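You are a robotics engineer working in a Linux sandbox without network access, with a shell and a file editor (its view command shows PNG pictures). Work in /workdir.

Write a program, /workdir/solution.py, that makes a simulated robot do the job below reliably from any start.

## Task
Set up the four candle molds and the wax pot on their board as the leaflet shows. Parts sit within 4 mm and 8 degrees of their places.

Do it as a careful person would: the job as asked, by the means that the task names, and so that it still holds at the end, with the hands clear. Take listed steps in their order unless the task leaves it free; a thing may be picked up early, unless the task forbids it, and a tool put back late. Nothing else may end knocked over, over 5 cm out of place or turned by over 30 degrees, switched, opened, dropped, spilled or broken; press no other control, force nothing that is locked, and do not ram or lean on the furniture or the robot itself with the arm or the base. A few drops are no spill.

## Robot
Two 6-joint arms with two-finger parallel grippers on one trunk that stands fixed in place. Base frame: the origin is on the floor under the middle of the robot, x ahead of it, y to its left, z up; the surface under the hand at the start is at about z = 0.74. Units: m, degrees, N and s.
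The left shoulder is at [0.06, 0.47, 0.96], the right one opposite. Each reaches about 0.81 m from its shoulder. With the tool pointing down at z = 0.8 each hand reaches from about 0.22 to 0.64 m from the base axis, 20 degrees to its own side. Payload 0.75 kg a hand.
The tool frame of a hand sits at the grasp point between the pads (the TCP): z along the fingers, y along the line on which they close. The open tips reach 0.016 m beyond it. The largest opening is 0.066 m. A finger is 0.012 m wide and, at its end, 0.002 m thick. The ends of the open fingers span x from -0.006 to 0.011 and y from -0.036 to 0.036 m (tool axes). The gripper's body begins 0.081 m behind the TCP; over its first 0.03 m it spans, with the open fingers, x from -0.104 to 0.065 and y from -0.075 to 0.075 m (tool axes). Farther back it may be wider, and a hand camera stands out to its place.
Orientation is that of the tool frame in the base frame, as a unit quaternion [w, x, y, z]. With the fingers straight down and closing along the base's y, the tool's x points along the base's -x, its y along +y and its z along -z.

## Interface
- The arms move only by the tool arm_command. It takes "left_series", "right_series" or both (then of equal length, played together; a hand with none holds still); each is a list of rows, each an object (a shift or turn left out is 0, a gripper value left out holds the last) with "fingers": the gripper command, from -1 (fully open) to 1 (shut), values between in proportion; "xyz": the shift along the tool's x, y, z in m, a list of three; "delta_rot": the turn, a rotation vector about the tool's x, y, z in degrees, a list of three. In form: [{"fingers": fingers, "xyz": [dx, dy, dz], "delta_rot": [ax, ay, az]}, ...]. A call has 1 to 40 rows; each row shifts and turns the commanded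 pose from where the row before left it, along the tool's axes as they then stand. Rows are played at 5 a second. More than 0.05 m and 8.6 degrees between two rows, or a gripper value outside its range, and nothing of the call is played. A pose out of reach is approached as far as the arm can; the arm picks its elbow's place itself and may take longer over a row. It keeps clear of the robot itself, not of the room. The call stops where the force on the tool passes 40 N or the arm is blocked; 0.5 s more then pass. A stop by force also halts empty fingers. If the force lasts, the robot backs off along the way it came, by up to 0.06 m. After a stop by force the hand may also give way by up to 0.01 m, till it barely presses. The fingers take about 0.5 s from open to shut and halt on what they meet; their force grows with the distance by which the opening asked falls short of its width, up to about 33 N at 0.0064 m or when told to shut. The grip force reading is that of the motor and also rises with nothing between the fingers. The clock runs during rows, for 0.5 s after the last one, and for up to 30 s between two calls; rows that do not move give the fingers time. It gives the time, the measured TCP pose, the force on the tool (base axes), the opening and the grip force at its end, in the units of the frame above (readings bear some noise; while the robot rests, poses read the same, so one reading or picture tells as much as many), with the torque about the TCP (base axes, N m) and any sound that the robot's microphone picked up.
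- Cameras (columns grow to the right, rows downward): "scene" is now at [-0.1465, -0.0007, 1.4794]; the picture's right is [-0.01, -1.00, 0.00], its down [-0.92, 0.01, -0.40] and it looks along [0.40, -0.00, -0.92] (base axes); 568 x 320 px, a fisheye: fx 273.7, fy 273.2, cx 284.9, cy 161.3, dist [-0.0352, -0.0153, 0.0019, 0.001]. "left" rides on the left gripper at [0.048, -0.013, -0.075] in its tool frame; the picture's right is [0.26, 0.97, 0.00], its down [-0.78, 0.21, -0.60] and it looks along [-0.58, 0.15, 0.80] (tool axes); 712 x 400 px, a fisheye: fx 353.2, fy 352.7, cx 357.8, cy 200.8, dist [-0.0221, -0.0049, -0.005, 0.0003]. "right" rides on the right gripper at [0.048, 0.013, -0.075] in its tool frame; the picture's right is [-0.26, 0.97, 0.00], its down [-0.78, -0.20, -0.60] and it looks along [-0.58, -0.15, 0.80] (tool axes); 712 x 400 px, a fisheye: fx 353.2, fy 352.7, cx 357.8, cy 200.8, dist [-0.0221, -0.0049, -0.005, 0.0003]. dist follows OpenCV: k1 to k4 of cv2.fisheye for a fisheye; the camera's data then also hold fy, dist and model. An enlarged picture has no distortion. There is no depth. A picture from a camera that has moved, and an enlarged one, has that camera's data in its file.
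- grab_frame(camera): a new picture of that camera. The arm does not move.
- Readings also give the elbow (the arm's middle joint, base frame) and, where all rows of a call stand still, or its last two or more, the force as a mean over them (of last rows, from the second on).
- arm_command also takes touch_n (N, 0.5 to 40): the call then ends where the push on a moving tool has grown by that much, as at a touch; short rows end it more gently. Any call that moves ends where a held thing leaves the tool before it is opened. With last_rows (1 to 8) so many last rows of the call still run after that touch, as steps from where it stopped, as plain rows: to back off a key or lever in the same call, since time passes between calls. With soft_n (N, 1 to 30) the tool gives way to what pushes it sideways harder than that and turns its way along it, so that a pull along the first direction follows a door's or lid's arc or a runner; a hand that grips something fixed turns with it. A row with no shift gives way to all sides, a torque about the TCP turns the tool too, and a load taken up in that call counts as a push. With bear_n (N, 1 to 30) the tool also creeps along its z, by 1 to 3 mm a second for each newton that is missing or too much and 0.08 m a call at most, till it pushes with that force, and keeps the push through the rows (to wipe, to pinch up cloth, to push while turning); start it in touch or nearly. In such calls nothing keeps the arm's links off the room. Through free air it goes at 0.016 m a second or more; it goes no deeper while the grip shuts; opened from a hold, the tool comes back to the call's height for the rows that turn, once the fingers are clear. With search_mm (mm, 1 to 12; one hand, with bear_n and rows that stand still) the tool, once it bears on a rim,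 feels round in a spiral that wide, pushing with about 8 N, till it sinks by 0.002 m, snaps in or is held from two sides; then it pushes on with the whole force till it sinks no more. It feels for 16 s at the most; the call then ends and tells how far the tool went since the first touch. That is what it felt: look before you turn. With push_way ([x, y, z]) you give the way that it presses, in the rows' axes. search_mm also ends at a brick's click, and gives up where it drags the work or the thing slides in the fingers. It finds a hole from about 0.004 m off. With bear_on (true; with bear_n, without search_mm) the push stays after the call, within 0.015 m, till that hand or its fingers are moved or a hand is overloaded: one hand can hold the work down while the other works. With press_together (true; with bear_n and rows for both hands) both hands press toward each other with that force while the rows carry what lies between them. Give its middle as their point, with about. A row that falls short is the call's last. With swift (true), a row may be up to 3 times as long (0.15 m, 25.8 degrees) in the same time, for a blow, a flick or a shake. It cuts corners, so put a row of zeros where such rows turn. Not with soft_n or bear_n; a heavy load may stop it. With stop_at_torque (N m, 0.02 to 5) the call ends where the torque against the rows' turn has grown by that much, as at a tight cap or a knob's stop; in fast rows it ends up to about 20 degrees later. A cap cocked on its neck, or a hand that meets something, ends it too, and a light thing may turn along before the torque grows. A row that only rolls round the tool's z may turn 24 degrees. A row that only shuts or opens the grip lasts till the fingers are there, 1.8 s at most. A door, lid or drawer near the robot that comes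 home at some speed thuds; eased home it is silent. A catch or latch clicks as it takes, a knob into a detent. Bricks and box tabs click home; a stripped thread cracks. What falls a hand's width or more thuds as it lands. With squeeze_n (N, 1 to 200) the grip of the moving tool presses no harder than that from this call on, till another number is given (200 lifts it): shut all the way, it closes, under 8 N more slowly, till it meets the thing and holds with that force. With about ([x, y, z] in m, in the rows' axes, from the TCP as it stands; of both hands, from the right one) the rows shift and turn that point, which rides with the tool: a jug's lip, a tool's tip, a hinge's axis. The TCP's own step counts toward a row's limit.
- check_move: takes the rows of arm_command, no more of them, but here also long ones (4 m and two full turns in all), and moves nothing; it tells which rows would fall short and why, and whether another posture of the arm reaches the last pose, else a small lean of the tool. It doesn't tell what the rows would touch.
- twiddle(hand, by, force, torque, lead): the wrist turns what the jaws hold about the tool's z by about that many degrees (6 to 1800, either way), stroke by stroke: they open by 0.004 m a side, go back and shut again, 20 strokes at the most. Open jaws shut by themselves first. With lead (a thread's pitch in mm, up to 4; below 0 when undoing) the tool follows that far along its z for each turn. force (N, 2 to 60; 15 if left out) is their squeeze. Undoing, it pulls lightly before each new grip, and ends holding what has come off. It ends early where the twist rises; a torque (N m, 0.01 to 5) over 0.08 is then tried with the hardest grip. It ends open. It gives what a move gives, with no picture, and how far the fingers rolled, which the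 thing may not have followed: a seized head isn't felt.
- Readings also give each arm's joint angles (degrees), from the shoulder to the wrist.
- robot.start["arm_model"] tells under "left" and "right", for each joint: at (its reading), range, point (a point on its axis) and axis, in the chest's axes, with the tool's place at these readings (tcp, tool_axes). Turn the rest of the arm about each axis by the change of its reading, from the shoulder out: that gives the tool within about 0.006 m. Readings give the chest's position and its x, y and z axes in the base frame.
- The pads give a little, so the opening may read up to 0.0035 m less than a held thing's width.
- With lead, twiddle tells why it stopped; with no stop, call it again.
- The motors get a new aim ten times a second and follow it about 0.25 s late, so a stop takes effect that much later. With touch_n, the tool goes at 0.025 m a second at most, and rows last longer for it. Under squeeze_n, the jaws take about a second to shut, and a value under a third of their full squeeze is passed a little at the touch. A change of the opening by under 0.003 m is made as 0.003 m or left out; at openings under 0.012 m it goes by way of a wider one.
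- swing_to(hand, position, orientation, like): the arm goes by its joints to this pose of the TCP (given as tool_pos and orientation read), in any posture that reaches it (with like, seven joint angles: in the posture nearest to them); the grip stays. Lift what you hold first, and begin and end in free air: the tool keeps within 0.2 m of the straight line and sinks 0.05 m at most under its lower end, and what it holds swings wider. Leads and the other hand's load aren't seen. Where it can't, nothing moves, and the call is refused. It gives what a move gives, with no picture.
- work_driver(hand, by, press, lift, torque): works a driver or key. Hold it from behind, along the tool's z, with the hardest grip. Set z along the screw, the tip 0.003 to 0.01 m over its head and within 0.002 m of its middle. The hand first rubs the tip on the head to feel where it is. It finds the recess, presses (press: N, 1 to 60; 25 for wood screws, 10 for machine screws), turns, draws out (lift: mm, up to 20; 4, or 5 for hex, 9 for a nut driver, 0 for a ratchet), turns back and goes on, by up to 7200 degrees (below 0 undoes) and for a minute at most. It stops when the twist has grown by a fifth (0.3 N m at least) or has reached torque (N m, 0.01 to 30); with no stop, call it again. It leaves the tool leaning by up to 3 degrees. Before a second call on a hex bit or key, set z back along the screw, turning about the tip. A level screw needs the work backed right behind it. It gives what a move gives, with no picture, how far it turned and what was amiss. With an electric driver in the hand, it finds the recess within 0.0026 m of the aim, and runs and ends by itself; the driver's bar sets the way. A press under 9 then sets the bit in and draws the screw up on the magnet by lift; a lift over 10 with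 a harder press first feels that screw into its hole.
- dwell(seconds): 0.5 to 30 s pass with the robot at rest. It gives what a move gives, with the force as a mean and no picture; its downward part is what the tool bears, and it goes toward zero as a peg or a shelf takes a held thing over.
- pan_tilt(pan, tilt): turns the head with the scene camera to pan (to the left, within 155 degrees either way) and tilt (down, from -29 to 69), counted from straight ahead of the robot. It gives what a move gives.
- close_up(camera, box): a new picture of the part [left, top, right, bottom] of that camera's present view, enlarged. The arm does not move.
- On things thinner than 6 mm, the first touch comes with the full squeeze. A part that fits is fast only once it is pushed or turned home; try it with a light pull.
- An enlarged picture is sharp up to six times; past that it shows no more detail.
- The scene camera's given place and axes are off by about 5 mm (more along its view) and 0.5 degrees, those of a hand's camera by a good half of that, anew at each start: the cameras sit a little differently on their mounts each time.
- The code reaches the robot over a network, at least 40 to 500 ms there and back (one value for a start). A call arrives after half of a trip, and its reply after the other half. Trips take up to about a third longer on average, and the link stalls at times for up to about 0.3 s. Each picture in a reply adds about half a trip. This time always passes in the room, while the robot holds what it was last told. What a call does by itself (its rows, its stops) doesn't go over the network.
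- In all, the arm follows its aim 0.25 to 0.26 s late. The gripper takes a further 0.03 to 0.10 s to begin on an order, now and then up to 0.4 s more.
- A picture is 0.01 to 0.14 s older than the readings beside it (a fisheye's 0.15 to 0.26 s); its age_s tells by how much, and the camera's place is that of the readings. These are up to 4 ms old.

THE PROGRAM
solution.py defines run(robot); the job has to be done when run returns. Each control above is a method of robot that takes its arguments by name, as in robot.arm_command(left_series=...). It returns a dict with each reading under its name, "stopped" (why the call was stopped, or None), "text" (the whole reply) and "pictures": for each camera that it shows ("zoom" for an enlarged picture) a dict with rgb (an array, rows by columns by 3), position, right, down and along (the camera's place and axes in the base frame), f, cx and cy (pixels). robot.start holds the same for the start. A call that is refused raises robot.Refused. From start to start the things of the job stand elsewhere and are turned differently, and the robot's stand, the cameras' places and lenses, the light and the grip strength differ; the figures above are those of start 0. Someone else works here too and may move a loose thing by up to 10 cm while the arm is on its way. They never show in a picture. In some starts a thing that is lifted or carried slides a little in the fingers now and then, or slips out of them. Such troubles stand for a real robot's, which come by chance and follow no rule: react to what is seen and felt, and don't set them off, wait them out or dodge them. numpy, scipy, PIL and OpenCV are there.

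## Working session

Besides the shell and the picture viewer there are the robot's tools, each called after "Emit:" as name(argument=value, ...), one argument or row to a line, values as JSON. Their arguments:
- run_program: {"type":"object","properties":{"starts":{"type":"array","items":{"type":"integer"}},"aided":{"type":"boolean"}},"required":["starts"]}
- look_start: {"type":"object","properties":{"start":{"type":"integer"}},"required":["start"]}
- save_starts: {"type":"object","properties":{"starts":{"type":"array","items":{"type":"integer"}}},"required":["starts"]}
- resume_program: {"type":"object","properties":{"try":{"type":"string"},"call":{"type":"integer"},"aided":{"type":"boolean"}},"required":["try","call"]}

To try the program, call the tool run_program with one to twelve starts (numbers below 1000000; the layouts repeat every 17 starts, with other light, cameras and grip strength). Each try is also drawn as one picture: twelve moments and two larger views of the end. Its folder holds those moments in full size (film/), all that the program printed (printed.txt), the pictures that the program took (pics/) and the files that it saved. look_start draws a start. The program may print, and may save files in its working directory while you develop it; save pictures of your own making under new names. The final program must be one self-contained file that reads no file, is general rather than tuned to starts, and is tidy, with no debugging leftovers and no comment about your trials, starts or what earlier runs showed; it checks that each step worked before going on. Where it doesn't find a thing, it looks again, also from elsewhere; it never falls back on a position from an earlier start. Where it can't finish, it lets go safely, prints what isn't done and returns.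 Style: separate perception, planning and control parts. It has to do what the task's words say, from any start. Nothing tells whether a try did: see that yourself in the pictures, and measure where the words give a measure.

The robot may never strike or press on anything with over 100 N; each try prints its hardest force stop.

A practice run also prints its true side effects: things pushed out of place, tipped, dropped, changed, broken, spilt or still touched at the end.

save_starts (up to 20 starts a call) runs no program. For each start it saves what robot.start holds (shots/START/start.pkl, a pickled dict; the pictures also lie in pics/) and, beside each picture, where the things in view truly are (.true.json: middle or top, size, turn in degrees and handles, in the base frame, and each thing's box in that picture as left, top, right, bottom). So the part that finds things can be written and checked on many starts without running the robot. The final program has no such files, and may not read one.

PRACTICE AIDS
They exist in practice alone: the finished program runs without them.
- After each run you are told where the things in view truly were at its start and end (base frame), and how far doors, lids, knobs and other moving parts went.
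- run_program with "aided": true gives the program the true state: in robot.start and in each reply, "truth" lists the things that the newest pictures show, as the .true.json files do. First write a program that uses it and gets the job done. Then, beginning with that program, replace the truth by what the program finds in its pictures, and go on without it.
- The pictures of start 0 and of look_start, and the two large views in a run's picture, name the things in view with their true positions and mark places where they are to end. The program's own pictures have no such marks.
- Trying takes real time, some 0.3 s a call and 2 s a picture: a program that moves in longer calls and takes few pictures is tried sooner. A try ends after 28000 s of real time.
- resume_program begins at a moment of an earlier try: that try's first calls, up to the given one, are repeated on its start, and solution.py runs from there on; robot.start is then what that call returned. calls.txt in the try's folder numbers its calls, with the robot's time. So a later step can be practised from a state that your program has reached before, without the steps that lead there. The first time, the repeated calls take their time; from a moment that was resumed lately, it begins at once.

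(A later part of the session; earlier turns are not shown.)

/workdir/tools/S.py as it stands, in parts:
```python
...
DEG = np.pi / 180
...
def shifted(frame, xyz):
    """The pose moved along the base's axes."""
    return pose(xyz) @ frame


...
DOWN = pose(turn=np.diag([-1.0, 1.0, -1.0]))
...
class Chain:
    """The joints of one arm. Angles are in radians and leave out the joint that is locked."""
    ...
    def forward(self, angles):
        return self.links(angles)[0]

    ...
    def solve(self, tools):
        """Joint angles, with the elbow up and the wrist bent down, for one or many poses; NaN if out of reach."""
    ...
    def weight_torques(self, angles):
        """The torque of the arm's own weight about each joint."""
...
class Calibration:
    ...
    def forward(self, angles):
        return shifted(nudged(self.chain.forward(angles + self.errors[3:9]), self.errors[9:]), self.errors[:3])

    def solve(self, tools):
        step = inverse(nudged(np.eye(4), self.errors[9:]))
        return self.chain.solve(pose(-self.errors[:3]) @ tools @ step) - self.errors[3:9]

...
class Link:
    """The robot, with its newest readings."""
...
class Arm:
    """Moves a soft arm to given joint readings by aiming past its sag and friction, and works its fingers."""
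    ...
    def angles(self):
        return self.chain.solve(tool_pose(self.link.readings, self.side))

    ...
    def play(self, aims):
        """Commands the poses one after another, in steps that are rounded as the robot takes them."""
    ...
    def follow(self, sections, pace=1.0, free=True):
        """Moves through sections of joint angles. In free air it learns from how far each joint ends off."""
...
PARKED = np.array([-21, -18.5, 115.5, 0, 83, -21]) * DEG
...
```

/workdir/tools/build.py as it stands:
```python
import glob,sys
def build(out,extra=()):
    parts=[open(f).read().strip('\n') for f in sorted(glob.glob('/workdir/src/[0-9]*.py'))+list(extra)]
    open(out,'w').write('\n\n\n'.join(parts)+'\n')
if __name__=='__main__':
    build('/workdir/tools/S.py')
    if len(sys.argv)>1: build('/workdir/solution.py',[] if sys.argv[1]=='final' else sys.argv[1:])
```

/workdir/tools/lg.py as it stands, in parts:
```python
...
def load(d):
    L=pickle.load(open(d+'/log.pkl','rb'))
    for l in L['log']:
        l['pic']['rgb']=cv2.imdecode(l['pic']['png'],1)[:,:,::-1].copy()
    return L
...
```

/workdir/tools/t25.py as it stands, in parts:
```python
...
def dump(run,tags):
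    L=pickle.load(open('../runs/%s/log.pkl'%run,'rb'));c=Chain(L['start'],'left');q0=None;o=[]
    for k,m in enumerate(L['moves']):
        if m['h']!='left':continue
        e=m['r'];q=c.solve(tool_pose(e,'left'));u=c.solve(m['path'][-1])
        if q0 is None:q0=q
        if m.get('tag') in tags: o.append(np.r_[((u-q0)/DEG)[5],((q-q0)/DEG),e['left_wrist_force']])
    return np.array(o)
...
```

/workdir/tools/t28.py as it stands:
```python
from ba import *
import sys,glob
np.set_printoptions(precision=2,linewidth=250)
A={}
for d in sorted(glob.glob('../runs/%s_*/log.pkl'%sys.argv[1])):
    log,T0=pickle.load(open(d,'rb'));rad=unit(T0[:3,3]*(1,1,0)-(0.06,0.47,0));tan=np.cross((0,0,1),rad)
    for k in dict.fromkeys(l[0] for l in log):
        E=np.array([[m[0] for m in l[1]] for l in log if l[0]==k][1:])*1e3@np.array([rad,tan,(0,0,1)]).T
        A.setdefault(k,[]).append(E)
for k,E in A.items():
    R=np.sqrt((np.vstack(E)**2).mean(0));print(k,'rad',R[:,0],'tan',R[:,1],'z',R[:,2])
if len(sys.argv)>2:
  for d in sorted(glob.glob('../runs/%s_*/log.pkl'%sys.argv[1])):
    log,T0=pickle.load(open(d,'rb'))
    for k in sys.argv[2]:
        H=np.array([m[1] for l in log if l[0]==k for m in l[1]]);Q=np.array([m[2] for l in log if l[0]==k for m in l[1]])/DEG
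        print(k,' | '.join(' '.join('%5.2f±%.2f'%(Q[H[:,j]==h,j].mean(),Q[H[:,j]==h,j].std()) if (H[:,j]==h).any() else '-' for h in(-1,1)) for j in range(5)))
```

Emit:
run_program(
  starts=[17,34,51],
)

```text
start 17: the program ran to its end; ended at 721 s after 396 calls; force stops 0; side effects: none; picture: runs/019_start17/film.png
truly, at the start (base frame, m): mold board middle [0.508, 0.045, 0.757], turned -84.0 degrees; floor seal middle [0.369, 0.117, 0.748], turned -171.0 degrees; side panel middle [0.502, 0.432, 0.794], turned 2.0 degrees; side panel middle [0.503, 0.39, 0.794], turned 2.0 degrees; side panel middle [0.504, 0.348, 0.794], turned 2.0 degrees; side panel middle [0.506, 0.306, 0.794], turned 2.0 degrees; clamp collar middle [0.291, 0.22, 0.752], turned -100.0 degrees; long bridge middle [0.449, 0.535, 0.749], turned -179.0 degrees; long wick pin middle [0.291, 0.44, 0.801], turned -110.0 degrees; votive mold middle [0.384, -0.288, 0.765], turned 55.0 degrees; short wick pin middle [0.364, -0.109, 0.78], turned -2.0 degrees; wick bar middle [0.318, -0.229, 0.749], turned -96.0 degrees; votive mold middle [0.528, -0.323, 0.765], turned -150.0 degrees; short wick pin middle [0.289, -0.152, 0.78], turned -134.0 degrees; wick bar middle [0.425, -0.409, 0.749], turned -49.0 degrees; votive mold middle [0.489, -0.219, 0.765], turned 165.0 degrees
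truly, at the end (base frame, m): mold board middle [0.508, 0.045, 0.757], turned -84.0 degrees; floor seal middle [0.369, 0.117, 0.748], turned -171.0 degrees; side panel middle [0.502, 0.432, 0.794], turned 2.0 degrees; side panel middle [0.503, 0.39, 0.794], turned 2.0 degrees; side panel middle [0.504, 0.348, 0.794], turned 2.0 degrees; side panel middle [0.506, 0.306, 0.794], turned 2.0 degrees; clamp collar middle [0.291, 0.22, 0.752], turned -100.0 degrees; long bridge middle [0.449, 0.535, 0.749], turned -179.0 degrees; long wick pin middle [0.291, 0.44, 0.801], turned -110.0 degrees; votive mold middle [0.384, -0.288, 0.765], turned 55.0 degrees; short wick pin middle [0.364, -0.109, 0.78], turned -2.0 degrees; wick bar middle [0.318, -0.229, 0.749], turned -96.0 degrees; votive mold middle [0.528, -0.323, 0.765], turned -150.0 degrees; short wick pin middle [0.289, -0.152, 0.78], turned -134.0 degrees; wick bar middle [0.425, -0.409, 0.749], turned -49.0 degrees; votive mold middle [0.489, -0.219, 0.765], turned 165.0 degrees

start 34: the program ran to its end; ended at 845 s after 396 calls; force stops 0; side effects: none; picture: runs/019_start34/film.png
truly, at the start (base frame, m): mold board middle [0.508, 0.045, 0.757], turned -84.0 degrees; floor seal middle [0.369, 0.117, 0.748], turned -171.0 degrees; side panel middle [0.502, 0.432, 0.794], turned 2.0 degrees; side panel middle [0.503, 0.39, 0.794], turned 2.0 degrees; side panel middle [0.504, 0.348, 0.794], turned 2.0 degrees; side panel middle [0.506, 0.306, 0.794], turned 2.0 degrees; clamp collar middle [0.291, 0.22, 0.752], turned -100.0 degrees; long bridge middle [0.449, 0.535, 0.749], turned -179.0 degrees; long wick pin middle [0.291, 0.44, 0.801], turned -110.0 degrees; votive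 mold middle [0.384, -0.288, 0.765], turned 55.0 degrees; short wick pin middle [0.364, -0.109, 0.78], turned -2.0 degrees; wick bar middle [0.318, -0.229, 0.749], turned -96.0 degrees; votive mold middle [0.528, -0.323, 0.765], turned -150.0 degrees; short wick pin middle [0.289, -0.152, 0.78], turned -134.0 degrees; wick bar middle [0.425, -0.409, 0.749], turned -49.0 degrees; votive mold middle [0.489, -0.219, 0.765], turned 165.0 degrees
truly, at the end (base frame, m): mold board middle [0.508, 0.045, 0.757], turned -84.0 degrees; floor seal middle [0.369, 0.117, 0.748], turned -171.0 degrees; side panel middle [0.502, 0.432, 0.794], turned 2.0 degrees; side panel middle [0.503, 0.39, 0.794], turned 2.0 degrees; side panel middle [0.504, 0.348, 0.794], turned 2.0 degrees; side panel middle [0.506, 0.306, 0.794], turned 2.0 degrees; clamp collar middle [0.291, 0.22, 0.752], turned -100.0 degrees; long bridge middle [0.449, 0.535, 0.749], turned -179.0 degrees; long wick pin middle [0.291, 0.44, 0.801], turned -110.0 degrees; votive mold middle [0.384, -0.288, 0.765], turned 55.0 degrees; short wick pin middle [0.364, -0.109, 0.78], turned -2.0 degrees; wick bar middle [0.318, -0.229, 0.749], turned -96.0 degrees; votive mold middle [0.528, -0.323, 0.765], turned -150.0 degrees; short wick pin middle [0.289, -0.152, 0.78], turned -134.0 degrees; wick bar middle [0.425, -0.409, 0.749], turned -49.0 degrees; votive mold middle [0.489, -0.219, 0.765], turned 165.0 degrees

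start 51: the program crashed; ended at 38 s after 20 calls; force stops 0; side effects: none; picture: runs/019_start51/film.png
truly, at the start (base frame, m): mold board middle [0.508, 0.045, 0.757], turned -84.0 degrees; floor seal middle [0.369, 0.117, 0.748], turned -171.0 degrees; side panel middle [0.502, 0.432, 0.794], turned 2.0 degrees; side panel middle [0.503, 0.39, 0.794], turned 2.0 degrees; side panel middle [0.504, 0.348, 0.794], turned 2.0 degrees; side panel middle [0.506, 0.306, 0.794], turned 2.0 degrees; clamp collar middle [0.291, 0.22, 0.752], turned -100.0 degrees; long bridge middle [0.449, 0.535, 0.749], turned -179.0 degrees; long wick pin middle [0.291, 0.44, 0.801], turned -110.0 degrees; votive mold middle [0.384, -0.289, 0.765], turned 55.0 degrees; short wick pin middle [0.364, -0.109, 0.78], turned -2.0 degrees; wick bar middle [0.318, -0.229, 0.749], turned -96.0 degrees; votive mold middle [0.528, -0.323, 0.765], turned -150.0 degrees; short wick pin middle [0.289, -0.152, 0.78], turned -134.0 degrees; wick bar middle [0.425, -0.409, 0.749], turned -49.0 degrees; votive mold middle [0.489, -0.219, 0.765], turned 165.0 degrees
truly, at the end (base frame, m): mold board middle [0.508, 0.045, 0.757], turned -84.0 degrees; floor seal middle [0.369, 0.117, 0.748], turned -171.0 degrees; side panel middle [0.502, 0.432, 0.794], turned 2.0 degrees; side panel middle [0.503, 0.39, 0.794], turned 2.0 degrees; side panel middle [0.504, 0.348, 0.794], turned 2.0 degrees; side panel middle [0.506, 0.306, 0.794], turned 2.0 degrees; clamp collar middle [0.291, 0.22, 0.752], turned -100.0 degrees; long bridge middle [0.449, 0.535, 0.749], turned -179.0 degrees; long wick pin middle [0.291, 0.44, 0.801], turned -110.0 degrees; votive mold middle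 [0.384, -0.289, 0.765], turned 55.0 degrees; short wick pin middle [0.364, -0.109, 0.78], turned -2.0 degrees; wick bar middle [0.318, -0.229, 0.749], turned -96.0 degrees; votive mold middle [0.528, -0.323, 0.765], turned -150.0 degrees; short wick pin middle [0.289, -0.152, 0.78], turned -134.0 degrees; wick bar middle [0.425, -0.409, 0.749], turned -49.0 degrees; votive mold middle [0.489, -0.219, 0.765], turned 165.0 degrees
  r = _umath_linalg.det(a, signature=signature)
Traceback (most recent call last):
  File "solution.py", line 1742, in run
    move(shifted(T,np.r_[rng.uniform(-1.5,1.5,2),11]*MM),*p)
    ~~~~^^^^^^^^^^^^^^^^^^^^^^^^^^^^^^^^^^^^^^^^^^^^^^^^^^^^
  File "solution.py", line 1726, in move
    path=arm.eased(np.array([q0,q1]),0.3)
  File "solution.py", line 1505, in eased
    lengths = np.cumsum([0] + [max(*np.divide(apart(*pair), (0.034, 7 * DEG)), 1e-6) for pair in zip(tools, tools[1:])])
                                              ~~~~~^^^^^^^
  File "solution.py", line 73, in apart
    step = step_between(first, second)
  File "solution.py", line 68, in step_between
    return np.concatenate([change[:3, 3], Rotation.from_matrix(change[:3, :3]).as_rotvec()])
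                                          ~~~~~~~~~~~~~~~~~~~~^^^^^^^^^^^^^^^^
  File "scipy/spatial/transform/_rotation.pyx", line 1159, in scipy.spatial.transform._rotation.Rotation.from_matrix
numpy.linalg.LinAlgError: SVD did not converge
```

```bash
cd /workdir/tools; python3 t28.py 019 ABCDEFG
```

```text
A rad [1.12 1.26 1.3  0.84 1.27 0.85 1.41] tan [1.11 0.7  0.94 0.72 1.01 0.85 0.98] z [1.72 1.42 1.04 0.99 1.2  1.4  1.05]
G rad [0.78 1.34 1.06 0.77 1.26 0.9  0.82] tan [1.19 0.69 0.6  0.59 0.66 0.53 0.58] z [1.03 0.69 0.83 0.5  0.9  1.22 0.85]
B rad [1.08 1.42 1.43 1.56 1.08 0.76 0.73] tan [0.92 1.07 1.06 0.88 0.82 1.13 1.04] z [0.89 0.93 1.25 1.22 0.98 0.78 1.02]
C rad [2.85 1.98 1.3  1.49 1.08 2.32 1.39] tan [0.63 0.76 0.86 0.89 0.7  0.83 0.81] z [5.49 3.65 2.21 2.23 2.1  3.46 3.11]
D rad [1.21 1.03 1.07 1.27 0.91 1.53 1.11] tan [0.72 0.65 0.61 0.39 0.65 0.56 0.64] z [1.06 0.84 1.05 0.92 0.99 1.3  0.96]
E rad [1.65 0.96 1.12 1.01 1.34 0.96 1.17] tan [0.77 0.61 0.62 0.93 0.59 0.52 0.59] z [2.2  0.94 1.18 0.8  1.14 1.14 1.31]
F rad [1.35 1.11 1.08 1.23 1.32 0.96 0.81] tan [1.08 0.5  1.   0.79 0.6  0.89 0.81] z [1.82 1.01 1.46 0.9  1.7  1.65 1.86]
A  0.01±0.06 -0.03±0.03 |  0.07±0.12  0.12±0.14 | -0.14±0.26 -0.01±0.20 | -0.21±0.06 -0.03±0.08 | -0.09±0.19  0.02±0.25
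B  0.02±0.06 -0.03±0.04 | -0.06±0.16  0.04±0.15 | -0.11±0.26  0.05±0.29 | -0.09±0.14  0.11±0.16 | -0.09±0.22  0.19±0.15
C  0.02±0.06 -0.03±0.07 |  0.24±0.36 -0.13±0.26 |  0.15±0.28 -0.11±0.33 |  0.01±0.10 -0.02±0.16 |  0.05±0.31 -0.07±0.24
D  0.02±0.03 -0.02±0.03 |  0.06±0.15 -0.04±0.13 | -0.00±0.13 -0.03±0.15 | -0.01±0.10 -0.01±0.09 | -0.00±0.25  0.01±0.23
E  0.03±0.05 -0.03±0.03 |  0.12±0.11 -0.12±0.10 | -0.03±0.17  0.01±0.21 | -0.02±0.08  0.05±0.13 | -0.01±0.25  0.01±0.18
F  0.03±0.05 -0.02±0.05 |  0.11±0.19 -0.10±0.19 |  0.12±0.22 -0.03±0.25 | -0.02±0.07  0.03±0.13 | -0.02±0.24 -0.02±0.31
G  0.03±0.05 -0.03±0.04 | -0.00±0.10  0.04±0.14 | -0.14±0.20  0.03±0.19 | -0.06±0.11  0.04±0.09 | -0.02±0.26  0.07±0.28
A  0.05±0.06 -0.05±0.05 |  0.09±0.15  0.06±0.17 | -0.02±0.11 -0.04±0.22 | -0.09±0.12  0.01±0.09 | -0.08±0.18  0.00±0.18
B  0.00±0.08 -0.02±0.08 | -0.04±0.05  0.00±0.13 |  0.02±0.13 -0.03±0.23 | -0.08±0.16  0.08±0.15 | -0.06±0.21  0.15±0.21
C  0.03±0.06 -0.02±0.05 |  0.21±0.22 -0.13±0.22 |  0.13±0.11 -0.14±0.29 | -0.01±0.11 -0.01±0.11 |  0.08±0.31 -0.15±0.17
D  0.03±0.09 -0.02±0.09 |  0.11±0.08 -0.05±0.11 |  0.06±0.22 -0.02±0.19 | -0.05±0.10  0.05±0.10 |  0.01±0.24 -0.11±0.28
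E  0.01±0.06 -0.04±0.05 |  0.07±0.10 -0.08±0.11 |  0.13±0.09 -0.06±0.25 | -0.00±0.08  0.03±0.09 | -0.02±0.24 -0.00±0.24
F -0.00±0.09 -0.01±0.08 |  0.09±0.13 -0.11±0.16 |  0.09±0.09 -0.08±0.22 | -0.09±0.12  0.07±0.18 | -0.01±0.21  0.10±0.20
G  0.04±0.10 -0.04±0.06 | -0.01±0.13 -0.00±0.12 | -0.00±0.07 -0.02±0.15 | -0.06±0.07  0.04±0.12 |  0.02±0.19 -0.00±0.13
A  0.04±0.01 -0.07±0.05 |  0.12±0.20  0.61±0.00 | -0.51±0.53  0.12±0.45 | -0.30±0.00 -0.07±0.10 | -0.20±0.29  0.23±0.35
Traceback (most recent call last):
  File "/workdir/tools/t28.py", line 17, in <module>
    print(k,' | '.join(' '.join('%5.2f±%.2f'%(Q[H[:,j]==h,j].mean(),Q[H[:,j]==h,j].std()) if (H[:,j]==h).any() else '-' for h in(-1,1)) for j in range(5)))
            ~~~~~~~~~~^^^^^^^^^^^^^^^^^^^^^^^^^^^^^^^^^^^^^^^^^^^^^^^^^^^^^^^^^^^^^^^^^^^^^^^^^^^^^^^^^^^^^^^^^^^^^^^^^^^^^^^^^^^^^^^^^^^^^^^^^^^^^^^^^^^^
  File "/workdir/tools/t28.py", line 17, in <genexpr>
    print(k,' | '.join(' '.join('%5.2f±%.2f'%(Q[H[:,j]==h,j].mean(),Q[H[:,j]==h,j].std()) if (H[:,j]==h).any() else '-' for h in(-1,1)) for j in range(5)))
                       ~~~~~~~~^^^^^^^^^^^^^^^^^^^^^^^^^^^^^^^^^^^^^^^^^^^^^^^^^^^^^^^^^^^^^^^^^^^^^^^^^^^^^^^^^^^^^^^^^^^^^^^^^^^^^^^^
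  File "/workdir/tools/t28.py", line 17, in <genexpr>
    print(k,' | '.join(' '.join('%5.2f±%.2f'%(Q[H[:,j]==h,j].mean(),Q[H[:,j]==h,j].std()) if (H[:,j]==h).any() else '-' for h in(-1,1)) for j in range(5)))
                                                                                              ~^^^^^
IndexError: too many indices for array: array is 1-dimensional, but 2 were indexed
```

```bash
cd /workdir/tools; for i in 5 6 7 8 10 11; do echo "--- $i"; cat exp$i.py | cut -c1-170 | head -32; done
```

```text
--- 5
import os
def run(robot):
    x=X(robot)
    try: body(x)
    finally: x.save()
def body(x):
    mode=int(os.getcwd().split('start')[-1])//17
    kw=[{},{'soft_n':30},{'touch_n':40},{'swift':True},None,{}][mode]
    h='left';c=x.ch[h]
    def tag(t): x.moves[-1]['tag']=t
    def step(T,t):
        if kw is None:
            q=Rotation.from_matrix(T[:3,:3]).as_quat()
            x.r=x.robot.swing_to(hand=h,position=T[:3,3].tolist(),orientation=[q[3],q[0],q[1],q[2]]);x.aim[h]=T
            x.moves.append(dict(h=h,path=np.array([T]),r=x.r))
        else: x.play(h,[T]*(1 if mode!=5 else 8),**kw)
        tag(t)
    x.go('right',shifted(DOWN,(0.35,-0.45,1.0)))
    T=shifted(DOWN,(0.5,0.17,0.92));x.go(h,T);q0=c.solve(T);rad=np.array([0.826,-0.563,0])
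    for s in np.r_[np.arange(1,6),np.arange(4,-6,-1),np.arange(-4,1)]: step(T@pose(turn=(0,0,s*0.6*DEG)),'spin')
    for s in np.r_[np.arange(1,9),np.arange(7,-9,-1),np.arange(-7,1)]: step(shifted(T,rad*s*MM),'rad')
    for s in np.r_[np.arange(1,21),np.arange(19,-1,-1)]: step(raised(T,-s*1.5*MM),'down')
    for s in range(4):
        step(raised(T,0.02),'A');step(T,'B')
    x.r=x.robot.dwell(seconds=5);x.moves.append(dict(h=h,path=np.array([T]),r=x.r));tag('dwell')
--- 6
def run(robot):
    x=X(robot)
    try: body(x)
    finally: x.save()
def body(x):
    h='left';c=x.ch[h]
    def tag(t): x.moves[-1]['tag']=t
    def swing(T,t):
        q=Rotation.from_matrix(T[:3,:3]).as_quat()
        x.r=x.robot.swing_to(hand=h,position=T[:3,3].tolist(),orientation=[q[3],q[0],q[1],q[2]]);x.aim[h]=T
        x.moves.append(dict(h=h,path=np.array([T]),r=x.r));tag(t)
    x.go('right',shifted(DOWN,(0.35,-0.45,1.0)))
    T=shifted(DOWN,(0.5,0.17,0.92));swing(T,'swing')
    for k in range(8): x.play(h,[T]);tag('zero')
    for k in range(14): x.play(h,[raised(T,1e-5*(k%2-0.5))]);tag('tiny')
    for k in range(14): x.play(h,[raised(T,2e-4*(k%2-0.5))]);tag('0.2mm')
    for k in range(14): x.play(h,[raised(T,1.5e-3*(k%2-0.5))]);tag('1.5mm')
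    for k in range(14): x.play(h,[T@pose(turn=(0,0,2*DEG*(k%2-0.5)))]);tag('2deg')
    for k in range(8): x.play(h,[raised(T,1.5e-3*(i%2-0.5)) for i in range(9)]+[T]);tag('buzz')
    for k in range(4): x.r=x.robot.dwell(seconds=3);x.moves.append(dict(h=h,path=np.array([T]),r=x.r));tag('dwell')
--- 7
def run(robot):
    x=X(robot)
    try: body(x)
    finally: x.save()
def body(x):
    for h,s in(('left',1),('right',-1)):
        x.go(h,raised(x.aim[h],0.06));x.go(h,shifted(DOWN,(0.30,0.56*s,1.03)))
    x.r=x.robot.pan_tilt(pan=0,tilt=50)
    x.shot('scene',None,'raw')
    p=x.log[-1]['pic'];C=camera_pose(p)
    def pix(P):
        v=carry(inverse(C),P);r=np.hypot(v[:,0],v[:,1]);t=np.arctan2(r,v[:,2])
        t=t*(1+sum(k*t**(2*i+2) for i,k in enumerate(p['dist'])))
        return v[:,:2]/r[:,None]*t[:,None]*[p['f'],p['fy']]+[p['cx'],p['cy']]
    for lo,hi in((0.16,0.66),(-0.28,0.32),(-0.64,-0.14)):
        u=pix(np.array([(a,b,c) for a in(0.24,0.78) for b in(lo,hi) for c in(0.74,0.8)]))
        m=(u.max(0)+u.min(0))/2;w=(u.max(0)-u.min(0)).max()/2
        x.shot('scene',[int(m[0]-w),int(m[1]-w),int(m[0]-w)+int(2*w),int(m[1]-w)+int(2*w)],'zoom')
    x.shot('scene',[194,0,374,180],'leaflet')
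    for h in('left','right'): x.shot(h,[157,0,557,400],'fingers')
--- 8
import pickle
def run(robot):
    link=Link(robot);arm=Arm(link,'left');o=Arm(link,'right');log=[]
    o.follow([np.linspace(o.angles(),PARKED,30)[1:]])
    T=shifted(DOWN,(0.5,0.17,0.92));q=arm.chain.solve(T)
    arm.follow([np.linspace(arm.angles(),q,30)[1:]])
    rad=np.array([0.826,-0.563,0]);tan=np.array([0.563,0.826,0])
    def rec(tag,v=0):
        e=link.readings;log.append((tag,v,arm.chain.solve(arm.aim),arm.angles(),np.array(e['left_wrist_force']),np.array(e['left_moment']),e['t'],arm.aim.copy(),tool_pose
    def still(): arm.command([{},{},{}])
    try:
        A=arm.aim.copy()
        arm.play([shifted(A,(rad+(0,0,1))*MM*a*(-1)**k) for k,a in enumerate(np.linspace(8,0,17)) for _ in range(2)]);still();rec('c')
        for s in np.r_[np.arange(1,16),np.arange(14,-16,-1),np.arange(-14,1)]:
            arm.play([shifted(A,rad*s*0.1*MM)]*4);rec('r0.1',s*0.1)
        for s in np.r_[np.arange(1,11),np.arange(9,-11,-1),np.arange(-9,1)]:
            arm.play([shifted(A,rad*(s-1+k/5)*0.1*MM) if 0 else shifted(arm.aim,rad*(np.sign(s*0.1*MM-(arm.aim[:3,3]-A[:3,3])@rad))*0.02*MM*k) for k in range(1,6)]);still
        for s in range(20):
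            arm.play([A@pose(turn=(0,0,(s%2)*DEG))]*4);rec('spin',s%2)
        for s in range(20):
            arm.play([shifted(A,tan*(s%2)*MM)]*4);rec('tan',s%2)
        for s in range(10):
            link.call('dwell',seconds=1);rec('dwell')
    finally: pickle.dump(log,open('log.pkl','wb'))
--- 10
import pickle,os
def run(robot):
    st=int(os.getcwd().split('start')[-1])
    link=Link(robot);arm=Arm(link,'left');o=Arm(link,'right');log=[];c=arm.chain
    o.follow([np.linspace(o.angles(),PARKED,30)[1:]])
    T0=shifted(DOWN,{17:(0.5,0.17,0.90),34:(0.42,0.25,0.93)}[st])
    arm.follow([np.linspace(arm.angles(),c.solve(T0),30)[1:]])
    rng=np.random.default_rng(1)
    try:
        for name in ('none','step','ramp','creep','swing'):
            for j in (0,1,2,4) if name!='none' else (0,):
                for k in range(14):
                    q0=arm.angles();g=c.weight_torques(q0);band=arm.FRICTION+arm.LOADED_FRICTION*abs(g)
                    d=np.zeros(6);d[j]=(-1)**(k//2)*rng.uniform(0.05,0.3)*DEG*(0.5 if j==0 else 1);h=np.sign(d);u=q0-arm.SOFTNESS*g
                    if name=='none': us=[u+(0,0,0,0,0,DEG)]*3+[u];d*=0
                    if name=='step': us=[u+d+h*band]*3+[u+d]
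                    if name=='ramp': us=[u+(d+h*band)*a for a in np.linspace(0.1,1,10)]+[u+d+h*band]+[u+d+h*band*a for a in (0.6,0.3,0)]
                    if name=='creep': us=[u+d+h*band*0.75]*10+[u+d]
                    if name=='swing':
                        for v in (u+d+h*band,u+d):
                            T=c.forward(v);x,y,z,w=Rotation.from_matrix(T[:3,:3]).as_quat().tolist()
                            link.call('swing_to',hand='left',position=T[:3,3].tolist(),orientation=[w,x,y,z]);arm.aim=T
                    else: arm.play([c.forward(v) for v in us])
                    log.append((name,j,d,arm.angles()-q0,link.readings['t']))
    finally: pickle.dump((log,T0),open('log.pkl','wb'))
--- 11
import pickle,os
def run(robot):
    link=Link(robot);arm=Arm(link,'left');o=Arm(link,'right');log=[];c=arm.chain
    o.follow([np.linspace(o.angles(),PARKED,30)[1:]])
    T0=shifted(DOWN,(0.42,0.25,0.95))
    arm.follow([np.linspace(arm.angles(),c.solve(T0),30)[1:]]);A=arm.aim.copy();u=c.solve(A)
    band=np.array([0.3,1.5,1,0.6,0.6,0.6])*DEG
    def sync():
        x,y,z,w=Rotation.from_matrix(A[:3,:3]).as_quat().tolist()
        link.call('swing_to',hand='left',position=A[:3,3].tolist(),orientation=[w,x,y,z]);arm.aim=A.copy()
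    def meas():
        arm.play([c.forward(u+band*a*(-1)**k) for k,a in enumerate(np.linspace(1,0,7)) for _ in range(2)]);return tool_pose(link.readings,'left')
    try:
        for name,step,n in [('none',(0,)*6,0)]*3+[('x%.2f'%s,(s*MM,0,0,0,0,0),39) for s in (0.02,0.04,0.06,0.08,0.14,0.26)]+[('y%.2f'%s,(0,s*MM,0,0,0,0),39) for s in (0.0
            sync();P=meas()
            for rep in range(3):
                path=[A]
                for i in range(abs(n)): path.append(nudged(path[-1],np.array(step,float)))
                if n>=0: arm.play(path[1:]+[A])
                elif rep<2:
                    for p in path[1:]+[A]: arm.play([p])
            d=step_between(P,meas());print('%-12s'%name,(d[:3]/MM).round(1),(d[3:]/DEG).round(1))
    finally: pass
```

```bash
cd /workdir/tools; cat > exp12.py <<'E'
import pickle,os
def run(robot):
    link=Link(robot);arm=Arm(link,'left');o=Arm(link,'right');log=[];c=arm.chain
    o.follow([np.linspace(o.angles(),PARKED,30)[1:]])
    T0=shifted(DOWN,(0.45,0.2,0.92))
    arm.follow([np.linspace(arm.angles(),c.solve(T0),30)[1:]]);u=c.solve(arm.aim)
    try:
        for j,d in ((4,0.06),(2,0.06),(1,0.06),(0,0.03)):
            for s in np.r_[np.arange(1,21),np.arange(19,-1,-1),np.arange(1,21),np.arange(19,-1,-1)]:
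                v=u.copy();v[j]+=s*d*DEG
                arm.play([c.forward(v)]*3);e=link.readings
                log.append((j,s*d,c.solve(arm.aim)-u,arm.angles()-u,e['left_wrist_force'],e['left_moment'],e['left_joint angles'],e['t']))
    finally: pickle.dump(log,open('log.pkl','wb'))
E
python3 build.py exp12.py
```

```text
(no output)
```

Emit:
run_program(
  starts=[17],
)

```text
start 17: the program ran to its end; ended at 391 s after 324 calls; force stops 0; side effects: none; picture: runs/020_start17/film.png
truly, at the start (base frame, m): mold board middle [0.508, 0.045, 0.757], turned -84.0 degrees; floor seal middle [0.369, 0.117, 0.748], turned -171.0 degrees; side panel middle [0.502, 0.432, 0.794], turned 2.0 degrees; side panel middle [0.503, 0.39, 0.794], turned 2.0 degrees; side panel middle [0.504, 0.348, 0.794], turned 2.0 degrees; side panel middle [0.506, 0.306, 0.794], turned 2.0 degrees; clamp collar middle [0.291, 0.22, 0.752], turned -100.0 degrees; long bridge middle [0.449, 0.535, 0.749], turned -179.0 degrees; long wick pin middle [0.291, 0.44, 0.801], turned -110.0 degrees; votive mold middle [0.384, -0.288, 0.765], turned 55.0 degrees; short wick pin middle [0.364, -0.109, 0.78], turned -2.0 degrees; wick bar middle [0.318, -0.229, 0.749], turned -96.0 degrees; votive mold middle [0.528, -0.323, 0.765], turned -150.0 degrees; short wick pin middle [0.289, -0.152, 0.78], turned -134.0 degrees; wick bar middle [0.425, -0.409, 0.749], turned -49.0 degrees; votive mold middle [0.489, -0.219, 0.765], turned 165.0 degrees
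truly, at the end (base frame, m): mold board middle [0.508, 0.045, 0.757], turned -84.0 degrees; floor seal middle [0.369, 0.117, 0.748], turned -171.0 degrees; side panel middle [0.502, 0.432, 0.794], turned 2.0 degrees; side panel middle [0.503, 0.39, 0.794], turned 2.0 degrees; side panel middle [0.504, 0.348, 0.794], turned 2.0 degrees; side panel middle [0.506, 0.306, 0.794], turned 2.0 degrees; clamp collar middle [0.291, 0.22, 0.752], turned -100.0 degrees; long bridge middle [0.449, 0.535, 0.749], turned -179.0 degrees; long wick pin middle [0.291, 0.44, 0.801], turned -110.0 degrees; votive mold middle [0.384, -0.288, 0.765], turned 55.0 degrees; short wick pin middle [0.364, -0.109, 0.78], turned -2.0 degrees; wick bar middle [0.318, -0.229, 0.749], turned -96.0 degrees; votive mold middle [0.528, -0.323, 0.765], turned -150.0 degrees; short wick pin middle [0.289, -0.152, 0.78], turned -134.0 degrees; wick bar middle [0.425, -0.409, 0.749], turned -49.0 degrees; votive mold middle [0.489, -0.219, 0.765], turned 165.0 degrees
```

```bash
cd /workdir/tools; cat > t31.py <<'E'
import pickle,numpy as np,cv2,glob,sys
L=pickle.load(open(glob.glob('../runs/%s_*/log.pkl'%sys.argv[1])[0],'rb'));D=np.pi/180
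im=np.full((900,1300,3),255,np.uint8);cols=[(0,0,0),(255,0,0),(0,160,0),(200,0,200),(0,0,255),(0,160,200)]
A=np.array([l[2] for l in L])/D;Q=np.array([l[3] for l in L])/D
for j in range(5):
    for Y,cl in ((A[:,j],(170,170,170)),(Q[:,j]-Q[0,j],cols[j])):
        P=np.c_[10+np.arange(len(Y))*4,150+j*175-Y*100].astype(np.int32);cv2.polylines(im,[P],False,cl,1,cv2.LINE_AA)
cv2.imwrite('../view/a.png',im)
E
python3 t31.py 020
```

```text
(no output)
```

View /workdir/view/a.png

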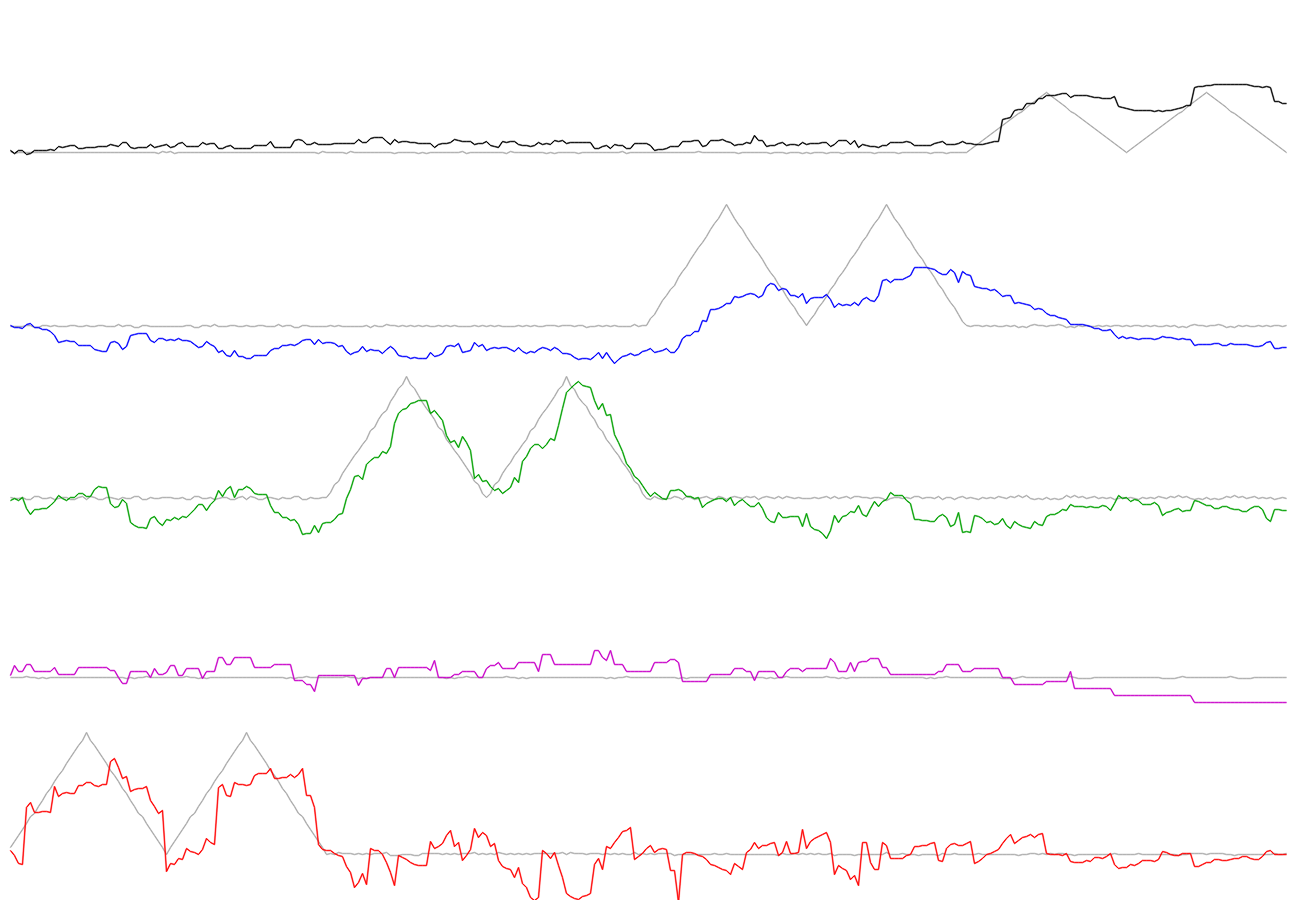

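```bash
cd /workdir/tools; cat > t32.py <<'E'
from S import *
import pickle,glob,sys
L=pickle.load(open(glob.glob('../runs/%s_*/log.pkl'%sys.argv[1])[0],'rb'));D=np.pi/180
st=pickle.load(open('../shots/0/start.pkl','rb'));c=Chain(st,'left')
q=c.solve(shifted(DOWN,(0.45,0.2,0.92)));u=q-Arm.SOFTNESS*c.weight_torques(q)
im=np.full((1000,1300,3),255,np.uint8);cols=[(0,0,0),(255,0,0),(0,160,0),(200,0,200),(0,0,255),(0,160,200),(0,0,0),(255,0,0)]
def cart(d):
    T=c.forward(u+d);return np.r_[T[:3,3]*1e3,(d[1]*c.signs[1]+d[2]*c.signs[2]-d[4]*c.signs[4]*-1)/D*5]
A=np.array([cart(l[2]) for l in L]);Q=np.array([cart(l[3]) for l in L]);F=np.array([l[4] for l in L])
A-=A[0];Q-=Q[0]
for j in range(4):
    for Y,cl in ((A[:,j],(170,170,170)),(Q[:,j],cols[j])):
        P=np.c_[10+np.arange(len(Y))*4,100+j*175-Y*12].astype(np.int32);cv2.polylines(im,[P],False,cl,1,cv2.LINE_AA)
for j in range(3):
    P=np.c_[10+np.arange(len(F))*4,780+j*80-F[:,j]*8].astype(np.int32);cv2.polylines(im,[P],False,cols[j],1,cv2.LINE_AA)
cv2.imwrite('../view/a.png',im)
np.set_printoptions(precision=2,suppress=True,linewidth=200)
print(c.signs)
for l in L[:24]: print(round(l[1],2),l[3]/D,l[4],l[5],l[6],l[7])
E
python3 t32.py 020
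```

```text
[-1.  1.  1. -1.  1. -1.]
0.06 [-0.13  1.1   0.53 -0.09  0.07 -0.05] [0.7, -0.1, -0.9] [-0.05, 0.02, -0.03] [34.5, 26.4, 0.0, 79.8, 0.0, 74.0, 34.6] 12.0
0.12 [-0.16  1.07  0.55  0.01  0.01 -0.11] [0.1, -0.9, 0.4] [-0.02, 0.04, 0.03] [34.5, 26.4, 0.0, 79.8, 0.0, 74.0, 34.6] 13.2
0.18 [-0.14  1.08  0.53 -0.06 -0.06 -0.07] [4.4, -2.3, 0.6] [0.01, 0.12, 0.03] [34.5, 26.4, 0.0, 79.8, 0.0, 73.9, 34.6] 14.4
0.24 [-0.13  1.06  0.55 -0.06 -0.07 -0.06] [2.5, -2.6, -0.4] [-0.01, 0.09, 0.0] [34.5, 26.4, 0.0, 79.9, 0.0, 73.8, 34.6] 15.6
0.3 [-0.17  1.1   0.45  0.02  0.5  -0.12] [-1.6, 1.0, -1.3] [-0.09, -0.08, -0.02] [34.5, 26.4, 0.0, 79.8, 0.0, 74.3, 34.6] 16.8
0.36 [-0.16  1.12  0.38  0.02  0.55 -0.12] [-2.3, 0.9, -1.1] [-0.05, -0.1, 0.02] [34.5, 26.4, 0.0, 79.8, 0.0, 74.3, 34.6] 18.0
0.42 [-0.13  1.07  0.43 -0.05  0.45 -0.07] [0.4, -0.9, -0.6] [0.02, 0.05, -0.02] [34.5, 26.4, 0.0, 79.8, 0.0, 74.3, 34.6] 19.1
0.48 [-0.13  1.07  0.43 -0.05  0.45 -0.07] [2.5, -0.7, 0.4] [0.05, 0.09, -0.01] [34.5, 26.4, 0.0, 79.8, 0.0, 74.3, 34.6] 20.3
0.54 [-0.13  1.05  0.44 -0.05  0.46 -0.06] [3.2, -1.3, 0.7] [0.04, 0.02, 0.0] [34.5, 26.3, 0.0, 79.8, 0.0, 74.3, 34.6] 21.5
0.6 [-0.13  1.05  0.44 -0.05  0.46 -0.06] [1.9, -1.0, -0.2] [0.02, 0.06, 0.02] [34.5, 26.3, 0.0, 79.8, 0.0, 74.3, 34.6] 22.7
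0.66 [-0.12  1.04  0.47 -0.05  0.45 -0.05] [1.7, -0.6, -0.5] [0.0, 0.02, -0.01] [34.5, 26.3, 0.0, 79.8, 0.0, 74.3, 34.6] 23.9
0.72 [-0.13  0.99  0.51 -0.01  0.71 -0.08] [-1.8, 1.3, -0.9] [-0.06, -0.06, -0.01] [34.5, 26.3, 0.0, 79.8, 0.0, 74.6, 34.6] 25.1
0.78 [-0.09  0.92  0.58 -0.08  0.61 -0.02] [-1.3, 0.9, -1.5] [-0.03, -0.09, 0.01] [34.5, 26.3, 0.0, 79.8, 0.0, 74.6, 34.6] 26.3
0.84 [-0.1   0.93  0.54 -0.08  0.64 -0.03] [-0.9, 0.7, -1.7] [-0.02, -0.05, 0.02] [34.5, 26.3, 0.0, 79.8, -0.1, 74.7, 34.6] 27.5
0.9 [-0.09  0.95  0.52 -0.08  0.64 -0.02] [2.0, -1.5, 0.3] [0.01, 0.07, 0.0] [34.5, 26.3, 0.0, 79.8, -0.1, 74.7, 34.6] 28.7
0.96 [-0.08  0.93  0.55 -0.08  0.63 -0.01] [1.8, 0.5, -0.3] [0.0, 0.04, 0.0] [34.6, 26.3, 0.0, 79.8, -0.1, 74.7, 34.6] 29.9
1.02 [-0.08  0.93  0.55 -0.08  0.63 -0.01] [1.2, -0.1, 0.3] [0.03, 0.0, 0.0] [34.6, 26.3, 0.0, 79.8, -0.1, 74.7, 34.6] 31.0
1.08 [-0.11  0.89  0.59 -0.01  0.72 -0.06] [-0.4, -0.2, -0.3] [-0.07, -0.02, -0.03] [34.6, 26.3, 0.0, 79.8, -0.1, 74.8, 34.6] 32.2
1.14 [-0.11  0.89  0.59 -0.01  0.72 -0.06] [-0.6, 0.4, -0.5] [-0.07, -0.04, 0.01] [34.6, 26.3, 0.0, 79.8, -0.1, 74.8, 34.6] 33.4
1.2 [-0.1   0.9   0.57 -0.01  0.75 -0.05] [-0.2, -0.5, -0.4] [-0.05, -0.04, 0.0] [34.6, 26.3, 0.0, 79.8, -0.1, 74.8, 34.6] 34.6
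1.14 [-0.1   0.9   0.57 -0.01  0.75 -0.05] [-0.2, 0.1, -1.1] [-0.08, -0.07, 0.0] [34.6, 26.3, 0.0, 79.8, -0.1, 74.8, 34.6] 35.8
1.08 [-0.1   0.85  0.64 -0.01  0.72 -0.05] [0.6, 0.4, -0.7] [-0.03, -0.1, -0.01] [34.6, 26.3, 0.0, 79.8, -0.1, 74.8, 34.6] 37.0
1.02 [-0.09  0.84  0.66 -0.01  0.71 -0.04] [-0.7, 0.6, 0.4] [-0.03, -0.05, 0.02] [34.6, 26.3, 0.0, 79.8, -0.1, 74.8, 34.6] 38.2
0.96 [-0.09  0.83  0.65 -0.01  0.72 -0.04] [0.4, 0.4, 0.3] [-0.05, -0.05, 0.0] [34.6, 26.3, 0.0, 79.7, -0.1, 74.8, 34.6] 39.4
```

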